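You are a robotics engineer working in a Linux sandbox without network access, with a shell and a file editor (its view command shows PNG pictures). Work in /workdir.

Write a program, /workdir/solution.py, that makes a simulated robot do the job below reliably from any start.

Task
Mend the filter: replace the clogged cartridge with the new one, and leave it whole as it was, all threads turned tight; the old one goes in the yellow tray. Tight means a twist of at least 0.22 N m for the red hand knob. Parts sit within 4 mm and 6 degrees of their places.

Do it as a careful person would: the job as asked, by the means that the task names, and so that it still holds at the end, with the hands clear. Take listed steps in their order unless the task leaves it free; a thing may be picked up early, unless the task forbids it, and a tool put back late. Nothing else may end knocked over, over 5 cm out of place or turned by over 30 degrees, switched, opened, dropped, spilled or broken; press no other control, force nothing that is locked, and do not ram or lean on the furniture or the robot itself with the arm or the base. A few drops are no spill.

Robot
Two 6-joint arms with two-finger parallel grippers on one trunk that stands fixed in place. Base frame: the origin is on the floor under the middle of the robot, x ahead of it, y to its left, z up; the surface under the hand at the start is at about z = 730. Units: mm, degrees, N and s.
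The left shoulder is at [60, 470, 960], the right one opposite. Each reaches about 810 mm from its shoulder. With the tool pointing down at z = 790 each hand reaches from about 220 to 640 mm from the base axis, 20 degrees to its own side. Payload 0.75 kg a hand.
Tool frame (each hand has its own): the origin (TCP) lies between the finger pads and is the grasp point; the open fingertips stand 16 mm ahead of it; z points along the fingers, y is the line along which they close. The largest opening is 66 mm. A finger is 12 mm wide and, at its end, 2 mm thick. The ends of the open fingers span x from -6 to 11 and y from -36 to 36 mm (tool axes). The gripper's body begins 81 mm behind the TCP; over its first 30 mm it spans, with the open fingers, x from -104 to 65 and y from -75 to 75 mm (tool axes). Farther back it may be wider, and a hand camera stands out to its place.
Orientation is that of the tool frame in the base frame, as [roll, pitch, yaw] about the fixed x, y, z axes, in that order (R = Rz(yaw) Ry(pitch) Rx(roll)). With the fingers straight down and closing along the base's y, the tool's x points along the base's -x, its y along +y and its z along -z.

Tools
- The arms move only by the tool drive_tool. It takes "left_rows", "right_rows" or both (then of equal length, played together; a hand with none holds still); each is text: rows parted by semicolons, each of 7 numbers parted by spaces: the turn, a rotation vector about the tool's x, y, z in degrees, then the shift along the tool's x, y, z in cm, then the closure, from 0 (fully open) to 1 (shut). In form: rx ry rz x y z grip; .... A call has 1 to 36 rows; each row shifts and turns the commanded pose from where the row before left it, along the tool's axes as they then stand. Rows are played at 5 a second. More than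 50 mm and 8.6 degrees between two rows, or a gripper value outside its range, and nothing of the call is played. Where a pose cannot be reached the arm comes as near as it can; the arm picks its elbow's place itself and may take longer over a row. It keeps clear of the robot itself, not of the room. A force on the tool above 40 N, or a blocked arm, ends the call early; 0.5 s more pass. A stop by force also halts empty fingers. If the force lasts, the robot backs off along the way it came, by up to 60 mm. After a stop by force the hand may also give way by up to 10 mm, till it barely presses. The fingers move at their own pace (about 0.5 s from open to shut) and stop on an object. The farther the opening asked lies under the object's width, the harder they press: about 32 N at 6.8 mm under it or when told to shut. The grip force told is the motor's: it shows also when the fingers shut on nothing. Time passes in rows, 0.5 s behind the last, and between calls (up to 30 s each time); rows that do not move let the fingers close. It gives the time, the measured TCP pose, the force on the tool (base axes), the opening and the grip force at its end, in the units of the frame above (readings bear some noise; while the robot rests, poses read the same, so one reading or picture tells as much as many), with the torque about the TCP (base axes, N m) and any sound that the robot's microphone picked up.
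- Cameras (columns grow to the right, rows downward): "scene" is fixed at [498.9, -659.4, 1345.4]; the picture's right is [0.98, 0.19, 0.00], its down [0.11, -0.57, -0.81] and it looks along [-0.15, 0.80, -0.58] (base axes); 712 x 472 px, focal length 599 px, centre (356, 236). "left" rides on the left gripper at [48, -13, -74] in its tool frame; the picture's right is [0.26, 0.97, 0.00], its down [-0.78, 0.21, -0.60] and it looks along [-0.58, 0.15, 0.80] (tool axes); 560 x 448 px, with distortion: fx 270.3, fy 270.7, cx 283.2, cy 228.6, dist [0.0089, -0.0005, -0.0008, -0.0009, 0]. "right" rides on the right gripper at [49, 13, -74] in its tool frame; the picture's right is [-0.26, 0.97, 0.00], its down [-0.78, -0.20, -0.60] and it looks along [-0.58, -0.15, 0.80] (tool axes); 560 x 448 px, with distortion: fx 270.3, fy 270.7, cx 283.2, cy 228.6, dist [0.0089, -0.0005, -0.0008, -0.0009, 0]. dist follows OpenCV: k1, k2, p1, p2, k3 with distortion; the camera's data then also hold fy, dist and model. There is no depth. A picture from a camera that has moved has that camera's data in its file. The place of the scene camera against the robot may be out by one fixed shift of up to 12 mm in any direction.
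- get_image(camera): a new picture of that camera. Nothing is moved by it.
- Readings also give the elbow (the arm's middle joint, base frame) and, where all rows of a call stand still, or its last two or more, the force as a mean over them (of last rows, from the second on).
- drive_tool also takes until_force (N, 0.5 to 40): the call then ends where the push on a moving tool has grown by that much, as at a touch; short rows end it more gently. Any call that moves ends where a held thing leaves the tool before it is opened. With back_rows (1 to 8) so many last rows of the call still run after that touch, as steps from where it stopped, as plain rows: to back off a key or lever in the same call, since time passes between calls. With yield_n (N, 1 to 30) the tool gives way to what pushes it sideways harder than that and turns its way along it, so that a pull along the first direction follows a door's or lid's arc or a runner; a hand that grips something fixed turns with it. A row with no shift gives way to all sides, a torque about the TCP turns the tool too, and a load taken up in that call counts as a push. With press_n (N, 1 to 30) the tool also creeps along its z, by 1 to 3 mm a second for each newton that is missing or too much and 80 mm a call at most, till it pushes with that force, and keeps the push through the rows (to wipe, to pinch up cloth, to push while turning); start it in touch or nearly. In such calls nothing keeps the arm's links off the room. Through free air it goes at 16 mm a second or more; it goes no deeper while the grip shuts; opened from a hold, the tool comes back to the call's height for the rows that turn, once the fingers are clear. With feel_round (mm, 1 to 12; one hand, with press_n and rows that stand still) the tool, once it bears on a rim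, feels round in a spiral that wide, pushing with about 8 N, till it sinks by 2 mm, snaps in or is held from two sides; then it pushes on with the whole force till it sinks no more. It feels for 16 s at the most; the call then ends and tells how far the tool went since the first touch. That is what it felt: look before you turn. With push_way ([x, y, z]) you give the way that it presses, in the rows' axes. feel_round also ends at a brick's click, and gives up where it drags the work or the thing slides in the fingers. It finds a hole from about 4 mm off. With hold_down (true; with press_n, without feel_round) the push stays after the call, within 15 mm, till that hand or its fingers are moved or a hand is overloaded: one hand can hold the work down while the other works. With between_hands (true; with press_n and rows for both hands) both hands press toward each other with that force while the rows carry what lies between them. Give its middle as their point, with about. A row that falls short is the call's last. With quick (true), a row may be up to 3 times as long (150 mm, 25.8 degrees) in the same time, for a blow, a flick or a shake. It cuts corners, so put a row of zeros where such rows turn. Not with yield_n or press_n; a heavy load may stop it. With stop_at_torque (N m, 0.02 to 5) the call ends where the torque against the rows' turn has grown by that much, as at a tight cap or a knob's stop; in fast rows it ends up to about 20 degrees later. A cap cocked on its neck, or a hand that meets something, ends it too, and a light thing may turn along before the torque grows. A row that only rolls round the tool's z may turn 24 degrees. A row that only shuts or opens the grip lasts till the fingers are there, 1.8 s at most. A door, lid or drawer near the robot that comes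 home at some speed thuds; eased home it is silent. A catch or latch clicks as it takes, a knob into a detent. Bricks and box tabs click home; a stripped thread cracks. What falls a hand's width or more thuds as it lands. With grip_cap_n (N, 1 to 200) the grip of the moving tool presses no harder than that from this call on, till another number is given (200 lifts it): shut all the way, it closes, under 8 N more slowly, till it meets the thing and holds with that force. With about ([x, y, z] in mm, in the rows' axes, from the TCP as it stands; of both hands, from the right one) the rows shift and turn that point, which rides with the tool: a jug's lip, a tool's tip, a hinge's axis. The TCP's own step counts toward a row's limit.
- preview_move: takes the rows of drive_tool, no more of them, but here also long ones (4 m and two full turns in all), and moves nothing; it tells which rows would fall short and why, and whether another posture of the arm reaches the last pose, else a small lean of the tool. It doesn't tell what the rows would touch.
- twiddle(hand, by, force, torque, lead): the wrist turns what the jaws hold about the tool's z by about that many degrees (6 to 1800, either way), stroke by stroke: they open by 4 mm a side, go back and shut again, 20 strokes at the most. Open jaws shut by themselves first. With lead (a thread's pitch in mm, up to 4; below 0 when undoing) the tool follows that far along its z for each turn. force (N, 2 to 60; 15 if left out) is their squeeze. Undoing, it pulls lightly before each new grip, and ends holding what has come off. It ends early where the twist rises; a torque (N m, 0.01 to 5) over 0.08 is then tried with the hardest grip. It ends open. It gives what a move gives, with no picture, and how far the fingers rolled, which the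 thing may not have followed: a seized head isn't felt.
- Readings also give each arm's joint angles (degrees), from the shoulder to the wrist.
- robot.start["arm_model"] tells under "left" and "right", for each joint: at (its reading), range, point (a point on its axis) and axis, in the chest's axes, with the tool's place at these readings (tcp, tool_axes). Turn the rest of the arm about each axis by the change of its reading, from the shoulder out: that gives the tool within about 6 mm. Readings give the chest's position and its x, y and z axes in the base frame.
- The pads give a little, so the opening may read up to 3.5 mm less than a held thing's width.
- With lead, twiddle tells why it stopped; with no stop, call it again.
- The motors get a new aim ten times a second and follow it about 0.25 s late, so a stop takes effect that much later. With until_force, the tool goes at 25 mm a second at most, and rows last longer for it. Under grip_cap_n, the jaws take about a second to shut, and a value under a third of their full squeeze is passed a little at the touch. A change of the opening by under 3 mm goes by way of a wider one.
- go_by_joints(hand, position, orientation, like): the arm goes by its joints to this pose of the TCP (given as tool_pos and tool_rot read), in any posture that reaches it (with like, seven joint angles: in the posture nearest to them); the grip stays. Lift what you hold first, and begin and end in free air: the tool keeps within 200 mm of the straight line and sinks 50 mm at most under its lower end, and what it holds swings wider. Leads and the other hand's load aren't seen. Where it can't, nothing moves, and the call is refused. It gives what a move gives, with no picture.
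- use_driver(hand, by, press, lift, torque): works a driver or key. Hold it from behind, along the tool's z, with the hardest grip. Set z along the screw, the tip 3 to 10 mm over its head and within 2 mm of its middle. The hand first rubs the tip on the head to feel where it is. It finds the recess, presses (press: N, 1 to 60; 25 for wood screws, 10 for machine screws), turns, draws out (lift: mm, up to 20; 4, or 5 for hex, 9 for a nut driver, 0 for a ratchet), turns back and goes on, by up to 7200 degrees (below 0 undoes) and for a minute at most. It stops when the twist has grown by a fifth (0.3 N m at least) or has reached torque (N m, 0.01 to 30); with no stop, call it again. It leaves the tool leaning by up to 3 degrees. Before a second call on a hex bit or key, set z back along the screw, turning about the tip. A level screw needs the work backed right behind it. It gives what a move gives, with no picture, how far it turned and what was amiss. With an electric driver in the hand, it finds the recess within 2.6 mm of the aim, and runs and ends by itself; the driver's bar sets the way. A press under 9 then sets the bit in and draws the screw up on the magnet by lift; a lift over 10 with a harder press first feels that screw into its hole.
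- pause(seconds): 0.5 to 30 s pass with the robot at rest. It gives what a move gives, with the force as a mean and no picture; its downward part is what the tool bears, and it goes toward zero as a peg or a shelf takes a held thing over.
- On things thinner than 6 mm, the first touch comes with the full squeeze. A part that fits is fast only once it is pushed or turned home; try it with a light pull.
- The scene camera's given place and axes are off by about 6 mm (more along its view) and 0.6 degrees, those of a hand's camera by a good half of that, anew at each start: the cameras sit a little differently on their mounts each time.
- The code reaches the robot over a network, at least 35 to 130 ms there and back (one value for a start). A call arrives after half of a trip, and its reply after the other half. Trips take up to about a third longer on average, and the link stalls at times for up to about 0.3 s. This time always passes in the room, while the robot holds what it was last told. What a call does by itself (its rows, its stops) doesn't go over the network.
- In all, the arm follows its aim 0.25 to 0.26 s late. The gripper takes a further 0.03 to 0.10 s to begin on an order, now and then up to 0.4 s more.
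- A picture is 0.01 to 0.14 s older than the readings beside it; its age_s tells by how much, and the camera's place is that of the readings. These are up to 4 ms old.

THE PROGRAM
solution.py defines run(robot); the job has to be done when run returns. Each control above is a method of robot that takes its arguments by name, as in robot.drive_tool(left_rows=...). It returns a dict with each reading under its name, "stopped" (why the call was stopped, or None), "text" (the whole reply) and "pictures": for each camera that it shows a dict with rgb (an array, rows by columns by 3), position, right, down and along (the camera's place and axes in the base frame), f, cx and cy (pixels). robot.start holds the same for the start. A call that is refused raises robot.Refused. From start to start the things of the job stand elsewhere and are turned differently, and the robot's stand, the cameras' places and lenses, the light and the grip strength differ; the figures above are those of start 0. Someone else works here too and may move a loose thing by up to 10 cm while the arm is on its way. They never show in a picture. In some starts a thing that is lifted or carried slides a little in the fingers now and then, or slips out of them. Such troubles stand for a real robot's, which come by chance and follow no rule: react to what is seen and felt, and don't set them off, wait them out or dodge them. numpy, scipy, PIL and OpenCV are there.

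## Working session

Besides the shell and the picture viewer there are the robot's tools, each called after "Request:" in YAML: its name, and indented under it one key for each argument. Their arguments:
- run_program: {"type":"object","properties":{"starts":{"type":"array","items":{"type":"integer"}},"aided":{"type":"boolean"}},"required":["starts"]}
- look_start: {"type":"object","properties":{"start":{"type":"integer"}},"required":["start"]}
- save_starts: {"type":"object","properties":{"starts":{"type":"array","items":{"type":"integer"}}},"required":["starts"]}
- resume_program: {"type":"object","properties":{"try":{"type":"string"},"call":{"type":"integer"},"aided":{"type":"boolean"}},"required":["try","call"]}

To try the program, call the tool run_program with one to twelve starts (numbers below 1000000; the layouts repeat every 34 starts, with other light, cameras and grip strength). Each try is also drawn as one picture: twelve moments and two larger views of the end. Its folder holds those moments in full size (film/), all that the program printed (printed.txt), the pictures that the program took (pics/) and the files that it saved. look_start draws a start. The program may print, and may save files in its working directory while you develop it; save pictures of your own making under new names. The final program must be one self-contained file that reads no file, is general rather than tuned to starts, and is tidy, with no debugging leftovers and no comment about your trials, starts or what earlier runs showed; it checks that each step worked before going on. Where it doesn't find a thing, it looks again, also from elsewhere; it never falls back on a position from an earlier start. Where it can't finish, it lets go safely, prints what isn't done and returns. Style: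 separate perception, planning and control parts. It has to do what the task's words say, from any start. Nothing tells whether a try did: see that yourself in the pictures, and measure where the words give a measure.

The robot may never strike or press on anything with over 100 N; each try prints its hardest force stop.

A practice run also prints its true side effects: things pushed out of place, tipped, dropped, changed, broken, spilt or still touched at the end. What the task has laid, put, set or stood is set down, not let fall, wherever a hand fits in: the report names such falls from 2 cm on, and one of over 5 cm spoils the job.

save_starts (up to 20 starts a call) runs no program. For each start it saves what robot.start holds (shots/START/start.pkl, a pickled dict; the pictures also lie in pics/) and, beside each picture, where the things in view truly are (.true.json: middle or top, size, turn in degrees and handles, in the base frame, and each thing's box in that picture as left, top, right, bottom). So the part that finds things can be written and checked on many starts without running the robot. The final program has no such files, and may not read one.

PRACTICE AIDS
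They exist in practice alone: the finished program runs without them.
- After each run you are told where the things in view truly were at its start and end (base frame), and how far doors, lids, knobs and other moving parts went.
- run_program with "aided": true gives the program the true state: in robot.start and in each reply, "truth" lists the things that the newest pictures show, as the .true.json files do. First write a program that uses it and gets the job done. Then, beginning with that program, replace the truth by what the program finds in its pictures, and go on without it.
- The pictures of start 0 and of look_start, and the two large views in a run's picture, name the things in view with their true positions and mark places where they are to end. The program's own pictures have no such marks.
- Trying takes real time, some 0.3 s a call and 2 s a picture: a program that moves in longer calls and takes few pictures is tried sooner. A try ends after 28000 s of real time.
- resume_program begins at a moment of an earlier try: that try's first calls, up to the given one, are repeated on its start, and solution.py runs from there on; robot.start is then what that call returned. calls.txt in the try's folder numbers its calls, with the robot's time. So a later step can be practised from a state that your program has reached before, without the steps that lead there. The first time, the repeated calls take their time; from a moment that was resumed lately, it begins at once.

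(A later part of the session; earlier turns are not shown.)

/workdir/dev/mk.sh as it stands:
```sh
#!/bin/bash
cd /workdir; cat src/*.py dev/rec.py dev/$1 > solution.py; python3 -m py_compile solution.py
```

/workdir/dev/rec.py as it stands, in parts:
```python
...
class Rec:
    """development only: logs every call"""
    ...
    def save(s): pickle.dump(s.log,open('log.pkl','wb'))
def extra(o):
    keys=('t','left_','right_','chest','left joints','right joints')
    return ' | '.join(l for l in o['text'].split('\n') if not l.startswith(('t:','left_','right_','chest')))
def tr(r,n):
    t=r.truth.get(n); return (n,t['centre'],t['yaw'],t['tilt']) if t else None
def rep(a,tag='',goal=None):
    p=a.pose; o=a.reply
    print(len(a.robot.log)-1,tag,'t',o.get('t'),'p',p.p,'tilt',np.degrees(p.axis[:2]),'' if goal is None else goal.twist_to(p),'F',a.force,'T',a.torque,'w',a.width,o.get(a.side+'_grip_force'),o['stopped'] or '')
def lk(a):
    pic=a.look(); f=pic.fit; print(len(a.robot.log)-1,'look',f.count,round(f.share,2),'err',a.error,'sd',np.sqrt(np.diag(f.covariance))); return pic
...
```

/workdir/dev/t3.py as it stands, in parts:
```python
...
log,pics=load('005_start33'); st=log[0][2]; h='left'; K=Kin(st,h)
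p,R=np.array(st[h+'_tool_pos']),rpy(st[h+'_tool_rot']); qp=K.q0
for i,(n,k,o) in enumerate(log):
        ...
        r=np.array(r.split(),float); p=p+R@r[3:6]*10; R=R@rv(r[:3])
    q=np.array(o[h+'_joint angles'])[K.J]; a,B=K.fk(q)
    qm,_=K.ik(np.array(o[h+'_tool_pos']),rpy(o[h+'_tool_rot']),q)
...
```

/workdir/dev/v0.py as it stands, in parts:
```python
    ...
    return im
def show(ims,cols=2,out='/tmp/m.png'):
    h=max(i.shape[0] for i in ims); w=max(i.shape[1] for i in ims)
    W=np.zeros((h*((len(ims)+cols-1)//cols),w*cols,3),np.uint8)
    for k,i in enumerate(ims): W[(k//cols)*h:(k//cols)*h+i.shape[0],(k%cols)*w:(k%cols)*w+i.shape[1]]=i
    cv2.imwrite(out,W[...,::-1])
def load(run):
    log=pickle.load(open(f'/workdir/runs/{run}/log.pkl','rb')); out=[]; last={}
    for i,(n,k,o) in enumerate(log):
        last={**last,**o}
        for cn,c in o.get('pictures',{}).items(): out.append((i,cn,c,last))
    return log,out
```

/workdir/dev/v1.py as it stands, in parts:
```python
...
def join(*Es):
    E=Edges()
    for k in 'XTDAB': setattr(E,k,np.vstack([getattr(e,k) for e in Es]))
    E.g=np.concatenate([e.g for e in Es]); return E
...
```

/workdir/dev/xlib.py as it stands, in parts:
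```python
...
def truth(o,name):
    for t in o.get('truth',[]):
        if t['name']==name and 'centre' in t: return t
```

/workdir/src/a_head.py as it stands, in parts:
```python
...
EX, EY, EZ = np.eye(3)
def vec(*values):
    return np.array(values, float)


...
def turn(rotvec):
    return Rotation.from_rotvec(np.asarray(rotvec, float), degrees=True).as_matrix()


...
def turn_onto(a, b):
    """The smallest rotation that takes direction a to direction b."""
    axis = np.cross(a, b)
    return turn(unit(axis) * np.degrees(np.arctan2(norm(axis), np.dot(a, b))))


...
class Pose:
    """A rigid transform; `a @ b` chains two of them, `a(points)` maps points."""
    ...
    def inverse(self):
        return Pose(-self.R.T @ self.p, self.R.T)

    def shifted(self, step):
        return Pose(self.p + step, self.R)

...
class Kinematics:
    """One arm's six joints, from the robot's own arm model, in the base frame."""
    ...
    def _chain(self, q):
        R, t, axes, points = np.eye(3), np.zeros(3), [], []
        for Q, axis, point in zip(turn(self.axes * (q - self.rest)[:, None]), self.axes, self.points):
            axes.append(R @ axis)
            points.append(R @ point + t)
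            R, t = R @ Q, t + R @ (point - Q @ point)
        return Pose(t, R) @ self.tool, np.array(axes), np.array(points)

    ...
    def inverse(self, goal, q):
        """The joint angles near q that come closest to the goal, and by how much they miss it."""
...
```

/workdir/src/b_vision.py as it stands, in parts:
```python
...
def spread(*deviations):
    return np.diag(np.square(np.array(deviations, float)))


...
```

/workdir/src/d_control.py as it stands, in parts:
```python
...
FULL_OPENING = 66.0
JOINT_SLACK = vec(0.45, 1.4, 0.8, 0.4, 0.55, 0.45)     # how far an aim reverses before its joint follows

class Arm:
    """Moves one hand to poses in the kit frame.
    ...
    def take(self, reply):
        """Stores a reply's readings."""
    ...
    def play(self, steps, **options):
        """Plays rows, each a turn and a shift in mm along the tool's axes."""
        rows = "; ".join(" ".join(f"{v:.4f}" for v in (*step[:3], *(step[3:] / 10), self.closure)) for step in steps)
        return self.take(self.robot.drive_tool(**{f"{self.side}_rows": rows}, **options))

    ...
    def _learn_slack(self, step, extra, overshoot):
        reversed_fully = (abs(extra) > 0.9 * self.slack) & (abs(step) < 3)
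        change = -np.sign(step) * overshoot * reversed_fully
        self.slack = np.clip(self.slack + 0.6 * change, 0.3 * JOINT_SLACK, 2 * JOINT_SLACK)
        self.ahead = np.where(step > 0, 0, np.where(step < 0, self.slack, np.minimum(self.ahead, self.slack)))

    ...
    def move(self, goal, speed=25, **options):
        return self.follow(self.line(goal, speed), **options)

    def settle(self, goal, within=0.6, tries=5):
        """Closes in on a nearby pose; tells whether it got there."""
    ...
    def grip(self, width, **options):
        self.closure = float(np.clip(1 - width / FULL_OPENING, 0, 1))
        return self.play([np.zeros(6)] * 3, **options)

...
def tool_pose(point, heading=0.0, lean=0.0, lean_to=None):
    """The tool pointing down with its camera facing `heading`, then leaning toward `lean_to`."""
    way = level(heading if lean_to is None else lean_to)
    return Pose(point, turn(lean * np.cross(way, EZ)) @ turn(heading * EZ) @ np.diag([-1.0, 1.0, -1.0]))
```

Request:
run_program:
  starts: [33]
  aided: true

```text
start 33: the program ran to its end; ended at 722 s after 105 calls; force stops 0; side effects: none; picture: runs/006_start33/film.png
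truly, at the start (base frame, mm): new cartridge middle [470.0, -54.0, 784.0], turned -153.0 degrees; filter hood middle [420.0, 150.0, 834.0], turned -90.0 degrees; red hand knob middle [420.0, 150.0, 885.0], turned -90.0 degrees; clogged cartridge middle [420.0, 150.0, 804.0], turned -90.0 degrees; yellow tray top [420.0, 395.0, 746.0], turned -90.0 degrees; yellow tray middle [420.0, 395.0, 757.0], turned -90.0 degrees; dust filter pot middle [420.0, 150.0, 813.0], turned -90.0 degrees; filter kit board middle [410.0, 150.0, 736.0], turned -90.0 degrees
truly, at the end (base frame, mm): new cartridge middle [470.0, -54.0, 784.0], turned -153.0 degrees; filter hood middle [420.0, 149.0, 834.0], turned 54.0 degrees; red hand knob middle [420.0, 150.0, 886.0], turned -91.0 degrees; clogged cartridge middle [420.0, 150.0, 804.0], turned -90.0 degrees; yellow tray top [420.0, 395.0, 746.0], turned -90.0 degrees; dust filter pot middle [420.0, 150.0, 813.0], turned -90.0 degrees; filter kit board middle [410.0, 150.0, 736.0], turned -90.0 degrees; yellow tray middle [420.0, 395.0, 757.0], turned -90.0 degrees
strokes: 4
90 look 113 0.72 err [ 0.9  -2.23 -0.43 -0.38 -2.91 -0.29] sd [0.06 0.07 0.06 0.22 0.21 0.22]
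('red hand knob', [420.0, 150.0, 886.0], -161.0, 0)
91 tw t 404.3 p [ -1.88  -3.31 872.01] tilt [-2.88 -0.87] [  3.02   2.41 136.54  -1.88  -3.31 -19.99] F [ 0.3 -2.5  3.5] T [ 0.06  0.04 -0.04] w 65.8 0.0 
fingers rolled: -341.0 | strokes: 5
92 look 64 0.66 err [ 1.47 -2.03 -0.55 -0.51 -3.1  -0.5 ] sd [0.23 0.38 0.18 0.83 0.7  0.87]
('red hand knob', [420.0, 150.0, 886.0], -108.0, 0)
93 tw t 480.2 p [  1.19  -1.1  877.3 ] tilt [-3.91 -0.39] [  4.5    2.29 137.17   1.19  -1.1  -14.7 ] F [ 0.4  0.3 -0.5] T [ 0.04  0.04 -0.03] w 65.8 0.1 
fingers rolled: -188.0 | strokes: 4
94 look 69 0.68 err [ 1.41 -2.17 -0.46 -0.78 -2.97 -0.29] sd [0.15 0.21 0.11 0.48 0.39 0.49]
('red hand knob', [420.0, 150.0, 886.0], -108.0, 0)
95 tw t 547.5 p [  0.92  -2.07 876.61] tilt [-2.53  0.09] [ -0.88   2.44 -43.53   0.92  -2.07 -15.39] F [-3.   1.8 -0.5] T [-0.02 -0.1  -0.01] w 66.1 0.1 
fingers rolled: -360.0 | strokes: 4
96 look 97 0.69 err [ 0.93 -2.24 -0.39 -0.37 -2.71 -0.19] sd [0.1  0.12 0.09 0.38 0.33 0.35]
('red hand knob', [420.0, 150.0, 886.0], -107.0, 0)
97 tw t 609.7 p [  1.33   0.19 879.41] tilt [-2.71 -0.07] [  1.7    2.37  74.22   1.33   0.19 -12.59] F [-0.1  0.7  0. ] T [ 0.01 -0.05 -0.02] w 58.3 0.0 
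fingers rolled: -360.0 | strokes: 6
98 look 129 0.57 err [ 1.27 -2.41 -0.4  -0.45 -2.71  0.04] sd [0.08 0.13 0.05 0.45 0.21 0.2 ]
('red hand knob', [420.0, 150.0, 886.0], -107.0, 0)
99 tw t 649.2 p [  1.15   0.09 881.94] tilt [-2.48  0.69] [  2.16   1.7   72.75   1.15   0.09 -10.06] F [ 1.2 -1.5  0.9] T [ 0.05 -0.02  0.  ] w 66.1 0.0 
fingers rolled: -360.0 | strokes: 3
100 look 135 0.61 err [ 1.19 -2.4  -0.36 -0.46 -2.75 -0.12] sd [0.06 0.1  0.05 0.34 0.17 0.17]
('red hand knob', [420.0, 150.0, 886.0], -91.0, 0)
101 tw t 682.5 p [  0.64   0.05 882.48] tilt [-2.31  0.68] [ 2.03  1.58 71.09  0.64  0.05 -9.52] F [ 0.7 -1.8  0.3] T [0.05 0.   0.  ] w 58.3 0.0 
fingers rolled: -360.0 | strokes: 3
102 look 122 0.55 err [ 1.19 -2.44 -0.35 -0.46 -2.66 -0.05] sd [0.07 0.09 0.05 0.29 0.19 0.16]
('red hand knob', [420.0, 150.0, 886.0], -91.0, 0)
103 tw t 722.3 p [  0.74  -0.26 884.55] tilt [-2.54  0.67] [ 2.13  1.81 69.8   0.74 -0.26 -7.45] F [ 1.1 -1.6  0.2] T [ 0.02 -0.01 -0.05] w 66.1 0.0 
fingers rolled: -360.0 | strokes: 3
104 look 133 0.59 err [ 1.22 -2.45 -0.31 -0.45 -2.57 -0.03] sd [0.06 0.08 0.05 0.27 0.18 0.16]
('red hand knob', [420.0, 150.0, 886.0], -91.0, 0)
```

```bash
cd /workdir; cut -c1-230 runs/006_start33/printed.txt | head -95
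```

```text
2 look 167 0.69 err [ 1.21 -0.44  2.05 -0.54 -1.15  0.4 ] sd [0.28 0.22 0.09 1.05 1.56 1.64]
4 look 167 0.69 err [ 1.2  -0.44  2.02 -0.51 -1.06  0.43] sd [0.2  0.17 0.07 0.81 1.13 1.23]
6 look 171 0.71 err [ 1.2  -0.49  2.05 -0.44 -1.1   0.45] sd [0.16 0.14 0.06 0.68 0.9  1.  ]
8 look 156 0.65 err [ 1.18 -0.42  2.08 -0.42 -0.99  0.62] sd [0.14 0.13 0.05 0.61 0.78 0.88]
10 look 157 0.65 err [ 1.18 -0.42  2.08 -0.4  -0.98  0.64] sd [0.11 0.1  0.05 0.47 0.63 0.71]
12 look 166 0.69 err [ 1.2  -0.42  2.07 -0.41 -0.97  0.6 ] sd [0.11 0.09 0.05 0.44 0.59 0.66]
14 look 190 0.61 err [ 0.7  -2.63  0.27 -0.02 -6.35  0.78] sd [0.09 0.13 0.05 0.58 0.52 0.51]
16 look 176 0.57 err [ 0.66 -2.61  0.26 -0.06 -6.44  0.77] sd [0.07 0.1  0.04 0.43 0.39 0.39]
18 look 173 0.55 err [ 0.68 -2.57  0.26 -0.14 -6.45  0.87] sd [0.06 0.09 0.04 0.38 0.33 0.32]
20 look 173 0.55 err [ 0.67 -2.6   0.26 -0.15 -6.43  0.9 ] sd [0.06 0.08 0.04 0.35 0.3  0.29]
22 look 181 0.58 err [ 0.66 -2.61  0.25 -0.22 -6.39  0.91] sd [0.06 0.08 0.04 0.35 0.29 0.27]
24 look 190 0.61 err [ 0.65 -2.63  0.24 -0.2  -6.4   0.91] sd [0.05 0.07 0.04 0.31 0.27 0.27]
26 look 200 0.75 err [ 1.07 -2.37  0.08 -3.51 -2.04  0.1 ] sd [0.08 0.12 0.06 0.57 0.36 0.3 ]
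28 look 162 0.77 err [ 0.82 -2.48  0.01 -2.66 -4.12 -0.06] sd [0.11 0.14 0.07 0.58 0.48 0.47]
30 look 91 0.49 err [ 1.04 -2.72  0.15 -0.91 -5.55 -0.58] sd [0.36 0.27 0.21 1.01 1.27 0.92]
32 look 192 0.77 err [ 1.19 -2.65  0.21  0.84 -5.39  0.25] sd [0.1  0.14 0.05 0.63 0.4  0.3 ]
34 look 163 0.65 err [ 1.3  -2.54  0.12  2.37 -2.67  0.37] sd [0.13 0.14 0.06 0.71 0.54 0.3 ]
mount shift [ 0.49 -2.89] res [ 0.08 -0.04 -0.28 -0.13 -0.09  0.1   0.31  0.44 -0.02 -0.37]
35 mv t 42.4 p [-51.13  -1.77 941.67] tilt [0.32 0.02] [ 0.02 -0.32 -0.46 -1.13 -1.77  1.67] F [ 5.9 -6.7  0.6] T [0.17 0.14 0.  ] w 66.1 0.0 
36    st t 43.6 p [-49.43  -0.07 941.77] tilt [0.33 0.01] [ 0.01 -0.33 -0.16  0.57 -0.07  1.77] F [-2.5  1.2 -0.2] T [-0.07  0.01 -0.01] w 66.1 0.1 
37    st t 44.7 p [-49.63  -0.47 941.17] tilt [ 0.14 -0.1 ] [-0.1  -0.14  0.15  0.37 -0.47  1.17] F [-2.2  1.5 -0.4] T [-0.03 -0.06 -0.02] w 66.1 0.0 
38    st t 45.9 p [-49.33   0.03 940.87] tilt [-0.06 -0.2 ] [-0.2   0.06  0.05  0.67  0.03  0.87] F [ 1.1 -0.9  2. ] T [0.11 0.06 0.02] w 66.1 0.0 
[0.49 1.5  0.8  0.4  0.55 0.45]
39 look 152 0.58 err [ 0.86 -2.45 -0.08  0.03 -3.35  0.05] sd [0.14 0.13 0.06 0.46 0.54 0.52]
40 mv t 47.8 p [ -0.77   4.55 939.85] tilt [-0.15  0.47] [ 0.47  0.15 -0.16 -0.77  4.55 -0.15] F [-6.1  5.3 -1.3] T [-0.16 -0.12  0.  ] w 66.1 0.2 
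41    st t 49.0 p [ -0.47  -3.45 939.55] tilt [-0.05 -0.15] [-0.15  0.05  0.24 -0.47 -3.45 -0.45] F [-4.7  4.9 -0.7] T [ 0.14  0.11 -0.03] w 66.1 0.0 
42    st t 50.2 p [  1.83  -1.15 939.25] tilt [ 0.05 -0.15] [-0.15 -0.05  0.34  1.83 -1.15 -0.75] F [ 4.4 -3.   0.2] T [-0.16 -0.1   0.03] w 66.1 0.1 
43    st t 51.4 p [ -0.67   1.05 935.85] tilt [-0.46  0.38] [ 0.38  0.46 -0.35 -0.67  1.05 -4.15] F [ 8.1 -5.6  0.1] T [-0.03  0.06 -0.01] w 66.1 0.0 
[0.3  1.72 1.08 0.36 0.6  0.3 ]
44 look 83 0.47 err [ 1.02 -2.55 -0.05 -0.   -3.27 -0.04] sd [0.19 0.15 0.13 0.52 0.59 0.55]
45 mv t 52.6 p [  2.1    0.33 939.36] tilt [0.05 0.11] [ 0.11 -0.05  0.27 -0.9   0.33 -0.64] F [-4.7  3.6 -2.1] T [-0.07 -0.19  0.  ] w 66.1 0.1 
46    st t 53.8 p [  3.1   -0.37 942.36] tilt [ 0.15 -0.09] [-0.09 -0.15  0.26  0.1  -0.37  2.36] F [-5.6  4.3 -1.4] T [-0.07 -0.16 -0.01] w 66.1 0.1 
47    st t 54.9 p [  2.3    0.43 938.16] tilt [0.05 0.03] [ 0.03 -0.04 -0.13 -0.7   0.43 -1.84] F [ 2.  -2.1  2.5] T [ 0.15  0.15 -0.02] w 66.1 0.1 
48    st t 56.1 p [  3.3    0.03 942.86] tilt [-0.16 -0.27] [-0.27  0.16 -0.13  0.3   0.03  2.86] F [-6.2  4.2 -3.7] T [-0.1  -0.17  0.  ] w 66.1 0.1 
[0.35 1.8  0.76 0.43 0.19 0.52]
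49 mv t 57.3 p [ -0.1   -0.17 937.76] tilt [-0.15  0.43] [ 0.43  0.15 -0.13 -0.1  -0.17 -2.24] F [ 7.9 -5.5  0.5] T [ 0.09  0.16 -0.02] w 66.1 0.1 
50    st t 58.4 p [ -0.2   -0.37 938.56] tilt [-0.15  0.22] [ 0.22  0.15  0.07 -0.2  -0.37 -1.44] F [ 4.  -3.1 -1.5] T [ 0.02 -0.1   0.01] w 66.1 0.0 
51    st t 59.6 p [ -0.6   -0.37 942.16] tilt [ 0.15 -0.18] [-0.18 -0.15  0.06 -0.6  -0.37  2.16] F [ 5.7 -6.2  0.2] T [0.08 0.09 0.01] w 66.1 0.0 
52    st t 60.7 p [  1.7    0.43 941.86] tilt [ 0.44 -0.16] [-0.16 -0.44 -0.44  1.7   0.43  1.86] F [-6.2  5.6 -1.6] T [-0.09 -0.07  0.02] w 66.1 0.1 
[0.33 2.15 0.83 0.23 0.31 0.59]
53 look 82 0.47 err [ 1.05 -2.54 -0.   -0.06 -3.22 -0.03] sd [0.17 0.13 0.12 0.46 0.56 0.47]
54 mv t 62.0 p [ -0.66   4.38 939.07] tilt [-0.25  0.02] [ 0.02  0.25  0.52 -0.66  1.38 -0.93] F [ 6.5 -4.3  0.1] T [ 0.15  0.15 -0.05] w 66.1 0.1 
55    st t 63.1 p [ -1.86   2.28 939.27] tilt [0.14 0.06] [ 0.06 -0.13 -0.28 -1.86 -0.72 -0.73] F [-3.9  3.5  0.1] T [ 0.17  0.09 -0.02] w 66.1 0.1 
56    st t 64.3 p [ -0.76   2.18 939.87] tilt [0.04 0.16] [ 0.16 -0.04 -0.28 -0.76 -0.82 -0.13] F [-6.6  5.3 -1.3] T [-0.11 -0.12  0.  ] w 66.1 0.1 
57    st t 65.6 p [  0.24   3.68 940.07] tilt [-0.25 -0.18] [-0.18  0.25  0.62  0.24  0.68  0.07] F [ 7.2 -6.   0.2] T [-0.03  0.04  0.01] w 66.1 0.1 
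[0.29 2.22 0.92 0.21 0.31 0.16]
58 mv t 66.8 p [ -0.46  -0.62 937.47] tilt [0.14 0.15] [ 0.15 -0.14 -0.08 -0.46 -0.62  0.47] F [-5.6  4.9  0.3] T [0.09 0.15 0.01] w 66.1 0.0 
59    st t 67.9 p [  0.04  -1.02 936.17] tilt [-0.06 -0.04] [-0.04  0.06 -0.18  0.04 -1.02 -0.83] F [ 0.7 -0.9  1.5] T [ 0.08  0.06 -0.01] w 66.1 0.1 
60    st t 69.1 p [  0.84  -0.02 936.07] tilt [ 0.04 -0.05] [-0.05 -0.04  0.02  0.84 -0.02 -0.93] F [ 4.5 -4.6 -1.7] T [-0.13 -0.1  -0.01] w 66.1 0.0 
61    st t 70.3 p [  0.14   0.08 938.47] tilt [ 0.14 -0.15] [-0.15 -0.14  0.02  0.14  0.08  1.47] F [ 6.2 -6.  -0.2] T [-0.15 -0.11  0.01] w 66.1 0.0 
[0.23 2.3  0.97 0.13 0.34 0.27]
62 mv t 71.4 p [  0.04  -0.22 940.97] tilt [0.04 0.05] [ 0.05 -0.04 -0.08  0.04 -0.22  0.97] F [-7.   5.  -1.4] T [-0.11 -0.16  0.  ] w 66.1 0.0 
63    st t 72.6 p [ -0.26   1.38 938.07] tilt [-0.15  0.13] [ 0.13  0.15  0.32 -0.26  1.38 -1.93] F [ 0.  -1.4  2.3] T [0.02 0.05 0.01] w 66.1 0.0 
64    st t 73.8 p [ -0.26  -0.02 938.47] tilt [-0.27  0.27] [ 0.27  0.27 -0.48 -0.26 -0.02 -1.53] F [-2.9  3.2  0.6] T [0.13 0.1  0.02] w 66.1 0.1 
65    st t 74.9 p [ -0.16  -0.52 942.77] tilt [ 0.24 -0.24] [-0.24 -0.24 -0.19 -0.16 -0.52  2.77] F [ 6.5 -4.8 -0.8] T [-0.01  0.07 -0.02] w 66.1 0.0 
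[0.15 2.11 0.54 0.13 0.17 0.21]
66 look 85 0.47 err [ 1.07 -2.51  0.06 -0.11 -3.12 -0.09] sd [0.16 0.13 0.11 0.43 0.51 0.45]
72 above t 82.6 p [ -0.31  -0.52 915.21] tilt [-0.19 -0.02] [-0.02  0.19 -0.01 -0.31 -0.52  0.21] F [ 1.  -0.6 -1.9] T [ 0.    0.02 -0.02] w 66.1 0.1 
73 look 75 0.46 err [ 1.06 -2.44 -0.09 -0.06 -3.29 -0.11] sd [0.17 0.13 0.13 0.41 0.47 0.47]
74 at t 84.6 p [  2.34   0.61 891.89] tilt [ 0.24 -0.04] [-0.04 -0.24  0.03  2.34  0.61 -0.11] F [ 2.1 -1.4  2.4] T [0.1  0.16 0.01] w 66.1 0.0 
77 at t 88.1 p [  0.04  -0.49 892.09] tilt [-0.15 -0.15] [-0.15  0.15  0.23  0.04 -0.49  0.09] F [-3.1  2.5  0.3] T [ 0.11  0.14 -0.02] w 66.1 0.1 
78 look 64 0.44 err [ 1.07 -2.38 -0.23 -0.04 -3.54  0.01] sd [0.16 0.14 0.14 0.37 0.41 0.5 ]
79 grip t 91.0 p [  1.56  -0.14 891.81] tilt [-0.11 -0.04] [-0.04  0.11  0.09  1.56 -0.14 -0.19] F [-6.7  5.4 -0.4] T [-0.19 -0.17 -0.02] w 37.4 12.8 
80 look 58 0.4 err [ 1.05 -2.38 -0.31 -0.07 -3.61  0.06] sd [0.15 0.13 0.12 0.34 0.37 0.44]
81 tw t 153.1 p [  0.33  -0.51 876.86] tilt [-1.35 -0.08] [  1.56   0.74 135.95   0.33  -0.51 -15.14] F [-0.2  0.   0.4] T [0.08 0.04 0.01] w 66.1 0.0 
fingers rolled: -291.0 | strokes: 4
82 look 81 0.71 err [ 1.3  -2.32 -0.45 -0.99 -2.97  0.34] sd [0.18 0.33 0.14 0.79 0.61 0.71]
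('red hand knob', [420.0, 150.0, 886.0], -161.0, 0)
83 tw t 206.3 p [ -0.59  -0.67 879.14] tilt [-1.57  0.19] [ -0.38   1.57 -41.26  -0.59  -0.67 -12.86] F [-1.4  0.9 -0.6] T [-0.01 -0.1  -0.03] w 65.5 0.1 
fingers rolled: -360.0 | strokes: 4
84 look 97 0.69 err [ 0.89 -2.29 -0.47 -0.57 -2.63 -0.34] sd [0.11 0.14 0.11 0.39 0.41 0.48]
('red hand knob', [420.0, 150.0, 886.0], -161.0, 0)
85 tw t 245.6 p [ -1.07   0.27 878.86] tilt [-1.85 -0.06] [ -0.74   1.74 -42.78  -1.07   0.27 -13.14] F [-1.8  1.8 -0.5] T [ 0.   -0.08 -0.01] w 58.3 0.1 
fingers rolled: -360.0 | strokes: 4
86 look 101 0.68 err [ 0.88 -2.3  -0.47 -0.36 -2.75 -0.33] sd [0.08 0.1  0.08 0.27 0.27 0.32]
('red hand knob', [420.0, 150.0, 886.0], -161.0, 0)
87 tw t 283.0 p [ -0.36   0.15 880.27] tilt [-1.92 -0.33] [ -1.05   1.69 -43.98  -0.36   0.15 -11.73] F [ 2.  -2.1  1.4] T [0.03 0.1  0.  ] w 58.3 0.0 
fingers rolled: -360.0 | strokes: 4
88 look 106 0.7 err [ 0.91 -2.29 -0.45 -0.37 -2.83 -0.25] sd [0.07 0.08 0.07 0.24 0.23 0.26]
('red hand knob', [420.0, 150.0, 886.0], -161.0, 0)
89 tw t 325.9 p [ -0.07  -0.53 883.45] tilt [-2.01 -0.17] [ -0.95   1.84 -44.76  -0.07  -0.53  -8.55] F [-1.2  0.4 -0.7] T [ 0.07 -0.01 -0.01] w 66.1 0.0 
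fingers rolled: -360.0 | strokes: 4
90 look 113 0.72 err [ 0.9  -2.23 -0.43 -0.38 -2.91 -0.29] sd [0.06 0.07 0.06 0.22 0.21 0.22]
('red hand knob', [420.0, 150.0, 886.0], -161.0, 0)
91 tw t 404.3 p [ -1.88  -3.31 872.01] tilt [-2.88 -0.87] [  3.02   2.41 136.54  -1.88  -3.31 -19.99] F [ 0.3 -2.5  3.5] T [ 0.06  0.04 -0.04] w 65.8 0.0 
fingers rolled: -341.0 | strokes: 5
92 look 64 0.66 err [ 1.47 -2.03 -0.55 -0.51 -3.1  -0.5 ] sd [0.23 0.38 0.18 0.83 0.7  0.87]
('red hand knob', [420.0, 150.0, 886.0], -108.0, 0)
93 tw t 480.2 p [  1.19  -1.1  877.3 ] tilt [-3.91 -0.39] [  4.5    2.29 137.17   1.19  -1.1  -14.7 ] F [ 0.4  0.3 -0.5] T [ 0.04  0.04 -0.03] w 65.8 0.1 
fingers rolled: -188.0 | strokes: 4
94 look 69 0.68 err [ 1.41 -2.17 -0.46 -0.78 -2.97 -0.29] sd [0.15 0.21 0.11 0.48 0.39 0.49]
('red hand knob', [420.0, 150.0, 886.0], -108.0, 0)
95 tw t 547.5 p [  0.92  -2.07 876.61] tilt [-2.53  0.09] [ -0.88   2.44 -43.53   0.92  -2.07 -15.39] F [-3.   1.8 -0.5] T [-0.02 -0.1  -0.01] w 66.1 0.1 
fingers rolled: -360.0 | strokes: 4
96 look 97 0.69 err [ 0.93 -2.24 -0.39 -0.37 -2.71 -0.19] sd [0.1  0.12 0.09 0.38 0.33 0.35]
```

View /workdir/runs/006_start33/film.png

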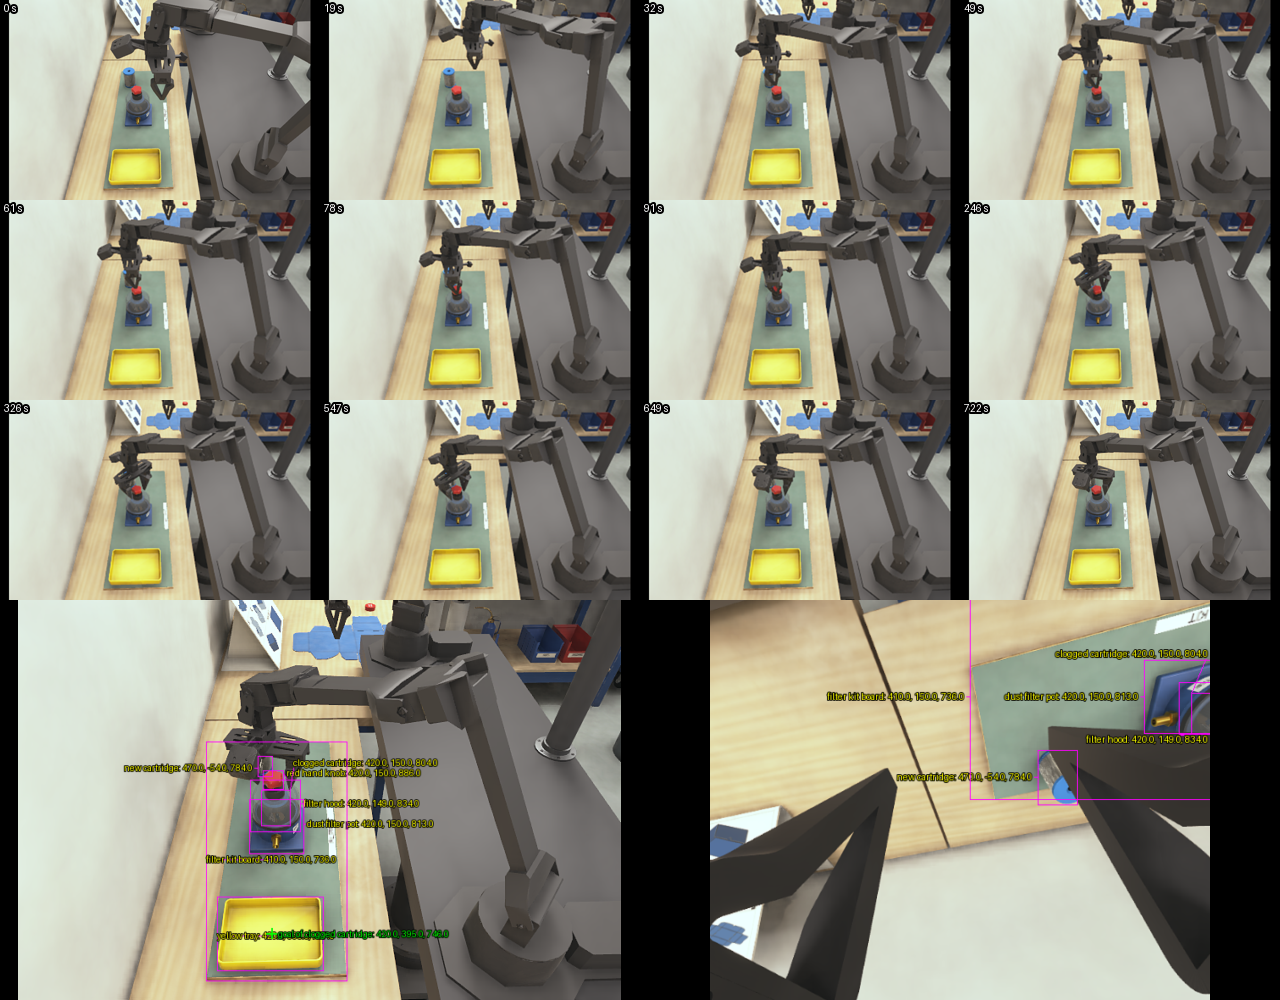

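```bash
cd /workdir/dev; cat > lib.py <<'EOF'
import glob,pickle,sys
for _f in sorted(glob.glob('/workdir/src/*.py')): exec(open(_f).read())
np.set_printoptions(precision=2, suppress=True, linewidth=220)
def loadlog(run): return pickle.load(open(glob.glob(f'/workdir/runs/{run}*/log.pkl')[0],'rb'))
def rpose(o,h): return Pose(o[h+'_tool_pos'],Rotation.from_euler('xyz',o[h+'_tool_rot'],degrees=True).as_matrix())
def show(ims,cols=2,out='/tmp/m.png'):
    h=max(i.shape[0] for i in ims); w=max(i.shape[1] for i in ims)
    W=np.zeros((h*((len(ims)+cols-1)//cols),w*cols,3),np.uint8)
    for k,i in enumerate(ims): W[(k//cols)*h:(k//cols)*h+i.shape[0],(k%cols)*w:(k%cols)*w+i.shape[1]]=i
    cv2.imwrite(out,W[...,::-1])
def draw(pic,pix=(),S=2,box=None,text='',cols=((255,0,255),(0,255,255),(255,255,0),(0,255,0))):
    x0,y0,x1,y1=box or (0,0,*pic.size.astype(int))
    im=cv2.resize(pic.rgb.astype(np.uint8)[y0:y1,x0:x1],None,fx=S,fy=S,interpolation=cv2.INTER_CUBIC)
    for u,col in zip(pix,cols):
        for p in np.reshape(u,(-1,2))-[x0,y0]:
            if abs(p).max()<3000: cv2.circle(im,(int((p[0]+.5)*S*16-8),int((p[1]+.5)*S*16-8)),12,col,-1,cv2.LINE_AA,4)
    cv2.putText(im,text,(3,12),0,.45,(255,0,255))
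    return im
def joints_trace(log,h,lo=0,hi=999):
    st=log[0][2]; K=Kinematics(st,h); c=rpose(st,h); qp=K.rest; up=K.rest; out=[]
    for i,(n,k,o) in enumerate(log):
        if n!='drive_tool' or h+'_rows' not in k: continue
        for r in k[h+'_rows'].split(';'):
            r=np.array(r.split(),float); c=c@Pose(r[3:6]*10,turn(r[:3]))
        q,_=K.inverse(rpose(o,h),np.array(o[h+'_joint angles'])[K.joints]); u,_=K.inverse(c,q)
        pose,ax,pt=K._chain(q); tau=np.cross(ax,pose.p-pt)@np.array(o[h+'_force'])/1000+ax@np.array(o[h+'_torque'])
        if lo<=i<=hi: out.append((i,u-up,q-qp,u-q,tau,q))
        qp,up=q,u
    return out
EOF
python3 - <<'EOF'
from lib import *
for run,lo,hi in (('006',35,77),('005',42,63)):
  T=joints_trace(loadlog(run),'left',lo,hi)
  print(run,'   du dq lag tau for joints 1,2,3,5')
  for i,du,dq,lag,tau,q in T: print(i,' | '.join('%5.2f %5.2f %5.2f %5.1f'%(du[j],dq[j],lag[j],tau[j]) for j in (0,1,2,3,4)))
EOF
```

```text
006    du dq lag tau for joints 1,2,3,5
35  5.47  5.29  0.14   0.2 | -6.21 -6.42 -1.61  -0.2 | 13.75 13.76  0.28  -2.5 | -0.16 -0.27  0.36   0.1 | -7.77 -7.79 -0.13  -1.6
36 -0.82 -0.31 -0.37   0.4 |  1.56 -0.01 -0.04   0.1 |  0.12 -0.00  0.39   0.8 |  0.27 -0.00  0.62   0.2 | -0.00  0.01 -0.15   0.5
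37 -0.06 -0.04 -0.39   0.3 |  0.16  0.10  0.02   0.2 |  0.11 -0.02  0.53   0.8 |  0.25  0.22  0.65   0.1 | -0.00 -0.01 -0.14   0.5
38  0.00 -0.17 -0.22  -0.1 |  0.06  0.04  0.04  -0.8 |  0.14  0.00  0.67  -0.9 | -0.00  0.21  0.43  -0.0 | -0.00  0.04 -0.18  -0.2
40 -4.12 -4.36  0.02  -0.0 |  7.56  7.17  0.43   0.6 | -12.68 -11.31 -0.71   2.3 | -1.17 -0.99  0.25  -0.0 |  5.38  5.05  0.15   1.4
41  0.73  0.53  0.22  -0.2 |  0.42  0.78  0.07   0.7 | -0.73 -1.23 -0.21   2.1 |  0.67  0.42  0.50  -0.2 | -0.67 -0.05 -0.47   1.5
42 -0.61 -0.36 -0.03  -0.3 | -1.88  0.01 -1.82  -0.4 |  1.37  0.04  1.11  -1.6 | -0.46 -0.07  0.11  -0.0 | -0.11 -0.12 -0.47  -1.2
43  0.35  0.02  0.29  -0.5 | -0.37 -0.01 -2.18  -0.3 |  0.46  0.69  0.89  -2.6 | -0.09 -0.08  0.10  -0.1 |  0.00  0.05 -0.51  -1.9
45 -0.57 -0.17 -0.11   0.2 |  1.82 -0.03 -0.33   0.9 | -2.06 -0.66 -0.52   1.9 |  0.55  0.06  0.59  -0.0 |  0.87  0.11  0.25   1.0
46 -0.09 -0.05 -0.15   0.2 |  0.14 -0.02 -0.17   0.6 | -0.35 -0.55 -0.32   2.0 |  0.11  0.08  0.62  -0.0 |  0.19  0.37  0.07   1.2
47  0.01 -0.00 -0.13   0.1 |  0.16  0.05 -0.07  -1.1 |  1.49  0.73  0.45  -1.3 | -0.00 -0.02  0.64   0.1 | -0.89 -0.63 -0.20  -0.4
48 -0.01 -0.19  0.05   0.4 |  0.10 -0.01  0.04   1.7 | -1.50 -0.89 -0.15   2.8 |  0.04  0.35  0.33   0.1 |  0.88  0.87 -0.18   1.3
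49  0.74  0.50  0.28  -0.5 | -2.16  0.02 -2.15  -0.3 |  1.90  0.95  0.80  -2.5 | -0.74 -0.53  0.12  -0.1 | -0.93 -0.54 -0.57  -1.7
50 -0.40 -0.04 -0.08  -0.2 | -0.39 -0.12 -2.42   0.5 |  0.21  0.05  0.96  -0.9 |  0.53  0.16  0.48  -0.1 | -0.21 -0.06 -0.72  -1.1
51 -0.08 -0.01 -0.14   0.4 | -0.26 -0.56 -2.12  -0.1 |  0.15  0.22  0.89  -2.1 |  0.07  0.11  0.44   0.2 | -0.14 -0.15 -0.71  -1.5
52 -0.04 -0.17 -0.02  -0.1 |  2.35  0.12  0.12   0.8 | -0.97 -0.14  0.06   2.5 | -0.38 -0.21  0.27  -0.1 | -0.00 -0.18 -0.53   1.5
54 -0.18 -0.31  0.11  -0.4 | -2.38 -0.31 -1.95   0.0 |  1.60  1.07  0.60  -1.8 |  0.41  0.32  0.36  -0.2 | -0.11 -0.12 -0.52  -1.3
55  0.47  0.40  0.18  -0.0 |  2.20 -0.12  0.37   0.2 | -1.00  0.14 -0.54   1.5 | -0.30 -0.27  0.33  -0.1 |  0.01 -0.31 -0.20   1.2
56 -0.43 -0.07 -0.18   0.2 |  0.21  0.26  0.32   0.6 | -0.48 -0.54 -0.48   2.4 |  0.25 -0.02  0.60   0.0 |  0.66  0.42  0.03   1.5
57 -0.21 -0.40  0.01  -0.1 | -2.27 -0.05 -1.90  -0.3 |  1.01  0.06  0.47  -2.5 |  0.14  0.44  0.30   0.1 | -0.36  0.01 -0.34  -1.9
58  0.78  0.65  0.14   0.0 |  2.75  0.51  0.34   0.2 | -1.21 -0.35 -0.39   2.0 | -0.52 -0.49  0.28   0.0 | -0.34 -0.27 -0.41   1.7
59 -0.35 -0.12 -0.10   0.1 |  0.01  0.21  0.14  -0.6 |  0.93 -0.08  0.63  -0.6 |  0.33  0.28  0.32   0.0 | -0.07 -0.09 -0.38  -0.1
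60 -0.07 -0.13 -0.04   0.2 | -2.43 -0.06 -2.23   0.5 |  0.16  0.12  0.67  -1.4 | -0.20 -0.06  0.19   0.1 |  0.00 -0.14 -0.24  -1.4
61  0.29  0.04  0.21   0.2 | -0.13 -0.33 -2.03  -0.3 | -0.00  0.07  0.59  -2.4 | -0.01  0.01  0.17   0.2 |  0.47  0.11  0.12  -1.9
62  0.00  0.07  0.14   0.4 |  2.36  0.07  0.26   0.6 | -1.33 -0.60 -0.14   2.4 |  0.01 -0.10  0.27   0.1 |  0.51  0.74 -0.11   1.5
63 -0.27 -0.15  0.01   0.5 |  0.00  0.01  0.25  -1.1 |  1.05  0.56  0.35  -0.8 |  0.20  0.06  0.40   0.2 | -0.53 -0.36 -0.28  -0.1
64  0.27  0.14  0.14  -0.3 | -0.01  0.29 -0.05  -0.0 | -1.00 -0.56 -0.09   1.1 |  0.00 -0.03  0.44  -0.1 |  0.40  0.44 -0.32   1.0
65 -0.01  0.01  0.12  -0.3 | -2.62 -0.61 -2.06   0.3 |  0.76  0.16  0.50  -1.8 | -0.01  0.07  0.36  -0.1 | -0.46 -0.27 -0.51  -1.6
67 -0.17  0.03 -0.08   0.1 |  3.70  1.05  0.59  -1.1 |  2.84  3.16  0.18  -0.7 |  0.04 -0.01  0.40   0.0 | -4.11 -4.43 -0.19   0.1
68 -0.07 -0.02 -0.13  -0.0 |  0.47  0.63  0.43   0.7 | -0.78 -0.35 -0.25   2.4 | -0.00  0.00  0.40  -0.1 |  0.46  0.49 -0.22   1.5
69 -0.06 -0.12 -0.07   0.0 | -2.29 -0.18 -1.69   0.0 |  0.62  0.05  0.32  -2.1 | -0.01  0.04  0.35   0.1 | -0.39 -0.29 -0.32  -1.6
70  0.22  0.00  0.15  -0.1 |  0.00 -0.07 -1.62  -0.3 |  0.05  0.13  0.24  -2.1 | -0.01  0.00  0.34   0.0 |  0.26 -0.06  0.01  -1.5
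71  0.07  0.27 -0.05   0.2 |  2.18  0.25  0.32   0.7 | -0.57 -0.31 -0.02   2.3 |  0.01 -0.04  0.38  -0.0 |  0.15  0.48 -0.32   1.4
72 -0.40 -0.19 -0.26  -0.1 | -2.19 -0.06 -1.80   0.9 |  0.64  0.03  0.58   0.2 | -0.00  0.15  0.23  -0.0 | -0.60 -0.09 -0.83  -0.2
74  0.02 -0.18 -0.06  -0.2 |  3.40  1.37  0.23  -1.1 |  2.39  2.33  0.64  -1.2 | -0.25 -0.28  0.26  -0.0 | -3.90 -4.08 -0.65  -0.3
75  0.37  0.06  0.25   0.1 | -2.22 -0.32 -1.67   0.1 |  0.24  0.58  0.30  -1.9 |  0.26  0.12  0.40  -0.0 |  0.52  0.04 -0.16  -1.6
76  0.13  0.26  0.12   0.1 |  2.15  0.17  0.30   0.3 | -0.86 -0.50 -0.06   2.2 |  0.01 -0.15  0.55  -0.0 |  0.09  0.31 -0.38   1.4
77 -0.40 -0.18 -0.09   0.1 |  0.00  0.10  0.21   0.3 |  0.54 -0.02  0.49   1.3 |  0.16  0.38  0.33   0.0 | -0.67 -0.13 -0.93   1.0
005    du dq lag tau for joints 1,2,3,5
42 -0.08 -0.09 -0.11   0.6 |  0.16  0.18  0.14   1.0 | -0.27 -0.38 -0.20   2.3 | -0.00  0.00  0.28   0.3 |  0.10  0.19  0.07   1.3
43  0.08 -0.02 -0.02   0.0 | -0.16  0.03 -0.05  -0.0 |  0.27 -0.07  0.14   1.1 |  0.00  0.00  0.29  -0.0 | -0.10  0.04 -0.07   0.9
44  0.08 -0.00  0.06  -0.1 | -0.16  0.00 -0.21  -0.0 |  0.26  0.01  0.39   0.3 |  0.00 -0.00  0.29  -0.1 | -0.10 -0.02 -0.16   0.3
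45  0.08 -0.02  0.16  -0.5 | -0.16  0.04 -0.42  -0.1 |  0.26 -0.05  0.70  -0.1 |  0.00  0.07  0.22  -0.2 | -0.10  0.08 -0.34  -0.0
46  0.08  0.04  0.19  -0.0 | -0.16 -0.03 -0.55  -0.6 |  0.26  0.13  0.84  -1.4 |  0.00 -0.08  0.29  -0.1 | -0.10 -0.03 -0.41  -0.8
47  0.08  0.04  0.23  -0.4 | -0.16  0.10 -0.81  -1.0 |  0.26  0.18  0.91  -1.7 |  0.00  0.05  0.25  -0.2 | -0.10  0.07 -0.59  -0.8
48  0.08  0.03  0.28  -0.1 | -0.16 -0.14 -0.82  -0.9 |  0.26  0.58  0.59  -1.7 |  0.00 -0.01  0.26  -0.1 | -0.10 -0.30 -0.39  -0.8
49  0.08  0.13  0.23   0.1 | -0.16  0.09 -1.07  -1.0 |  0.26  0.30  0.54  -1.7 |  0.00 -0.02  0.27  -0.0 | -0.10 -0.11 -0.38  -0.8
50 -0.09  0.01  0.13  -0.1 | -0.14 -0.08 -1.14  -1.0 |  0.23  0.47  0.30  -2.1 | -0.00 -0.01  0.28  -0.1 | -0.09 -0.26 -0.21  -1.1
51 -0.09 -0.02  0.06  -0.2 | -0.14  0.01 -1.29  -0.6 |  0.23  0.16  0.37  -1.6 | -0.00  0.07  0.22  -0.2 | -0.09 -0.09 -0.20  -0.9
52 -0.09 -0.00 -0.03   0.3 | -0.14 -0.03 -1.40   0.3 |  0.23  0.05  0.54  -1.7 | -0.00 -0.00  0.22   0.1 | -0.09 -0.02 -0.27  -1.4
53 -0.09  0.00 -0.12  -0.2 | -0.14  0.00 -1.54  -0.5 |  0.22  0.21  0.56  -2.1 | -0.00 -0.08  0.30  -0.1 | -0.09 -0.01 -0.35  -1.3
54 -0.09 -0.11 -0.10  -0.0 | -0.14  0.00 -1.68  -0.8 |  0.22  0.15  0.63  -2.2 | -0.00  0.06  0.24  -0.0 | -0.08 -0.08 -0.35  -1.3
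55 -0.09 -0.04 -0.15   0.5 | -0.14 -0.04 -1.78  -0.1 |  0.22  0.08  0.77  -1.1 | -0.00 -0.00  0.24   0.2 | -0.08 -0.04 -0.39  -0.8
56 -0.09 -0.08 -0.15  -0.1 | -0.14  0.04 -1.95   0.2 |  0.22  0.00  0.99  -1.8 | -0.00 -0.01  0.25  -0.1 | -0.08  0.10 -0.58  -1.5
57  0.09 -0.01 -0.05   0.6 |  0.14 -0.08 -1.73  -0.4 | -0.22  0.23  0.54  -2.2 |  0.00  0.00  0.25   0.3 |  0.08 -0.15 -0.35  -1.5
58  0.09 -0.00  0.04   0.1 |  0.14 -0.03 -1.57   0.1 | -0.22  0.05  0.27  -0.7 |  0.00 -0.00  0.25  -0.0 |  0.08 -0.02 -0.24  -0.6
59  0.09  0.01  0.12   0.4 |  0.14  0.01 -1.43   0.4 | -0.22 -0.05  0.09  -0.4 |  0.00  0.00  0.25   0.1 |  0.08  0.04 -0.20  -0.5
60  0.09  0.09  0.12  -0.3 |  0.14 -0.00 -1.29   1.3 | -0.22 -0.03 -0.10   1.0 |  0.00 -0.00  0.25  -0.2 |  0.09  0.04 -0.15   0.1
61  0.09  0.06  0.15  -0.0 |  0.14 -0.09 -1.06   1.1 | -0.23  0.03 -0.35   1.7 |  0.00  0.01  0.24  -0.0 |  0.09 -0.08  0.01   0.8
62  0.09  0.06  0.18   0.3 |  0.14  0.09 -1.01   1.1 | -0.23 -0.44 -0.14   1.7 |  0.00  0.01  0.23   0.1 |  0.09  0.21 -0.11   0.7
63  0.09  0.18  0.08  -0.0 |  0.14 -0.03 -0.84   1.4 | -0.23 -0.09 -0.28   1.9 |  0.00  0.01  0.21  -0.0 |  0.09 -0.02 -0.00   0.7
```

```bash
cd /workdir; python3 - <<'EOF'
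s=open('src/d_control.py').read()
s=s.replace("vec(0.45, 1.4, 0.8, 0.4, 0.55, 0.45)","vec(0.2, 2.0, 0.7, 0.18, 0.3, 0.25)")
s=s.replace("0.6 * change","0.25 * change")
open('src/d_control.py','w').write(s)
EOF
cat > dev/e3.py <<'EOF'
def roll(a,by,rise=0,**k):
    n=int(abs(by)/23)+1
    return a.play([vec(0,0,by/n,0,0,-rise/n)]*n+[np.zeros(6)],**k)
def run(robot):
    r=Rec(robot)
    try:
        P=np.array(r.truth['dust filter pot']['centre'][:2]+[0.])
        L,R=Arm(r,'left'),Arm(r,'right')
        for a in (L,R): a.kit=Pose(P)
        a=L
        R.move(tool_pose((-130,-330,1040)))
        a.move(tool_pose((-70,0,1000))); lk(a)
        a.mount=a.mount.shifted([.5,-2.9,0]); a.error_covariance=spread(1,1,1,5,5,5)
        a.move(tool_pose((-50,0,940))); lk(a)
        g=tool_pose((0,0,940)); a.move(g); rep(a,'mv',g)
        for k in range(4): a.take(r.pause(seconds=1.5)); rep(a,'pause',g)
        a.settle(g); rep(a,'st',g)
        g=tool_pose((0,0,890)); a.move(g,10); rep(a,'at',g); a.settle(g,1); rep(a,'at',g); lk(a)
        for k in range(7):
            a.grip(0,grip_cap_n=15); rep(a,'grip',g); a.grip(50); roll(a,12)
        print(a.joints)
        roll(a,160-a.joints[5]); a.settle(Pose(g.p,turn_onto(a.pose.axis,-EZ)@a.pose.R),1)
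        for k in range(14):
            a.grip(0,grip_cap_n=30); rep(a,'grip',g); z=a.pose.p[2]
            o=roll(a,-320,1.3); rep(a,'turned',g); print(extra(o),a.joints); lk(a); print(tr(r,'red hand knob'),tr(r,'filter hood'))
            z=a.pose.p[2]; b=a.pose
            a.move(b.shifted(5*EZ)); rep(a,'pull',g)
            if a.pose.p[2]-z>3.5:
                lk(a); print(tr(r,'red hand knob'))
                if r.truth['red hand knob']['centre'][2]>897: break
            a.move(b); a.grip(50); roll(a,320)
            a.settle(Pose((0,0,r.truth['red hand knob']['centre'][2]+5),turn_onto(a.pose.axis,-EZ)@a.pose.R),1); rep(a,'back',g)
        a.move(a.pose.shifted(15*EZ),5); lk(a); print(tr(r,'red hand knob'))
        roll(a,200); lk(a); print(tr(r,'red hand knob'))
        a.move(tool_pose((-40,0,930))); lk(a); print(tr(r,'red hand knob'))
        r.get_image(camera='scene')
        R.move(tool_pose((-60,-130,950),60,20)); lk(R)
    finally:
        r.save()
EOF
dev/mk.sh e3.py
```

```text
(no output)
```

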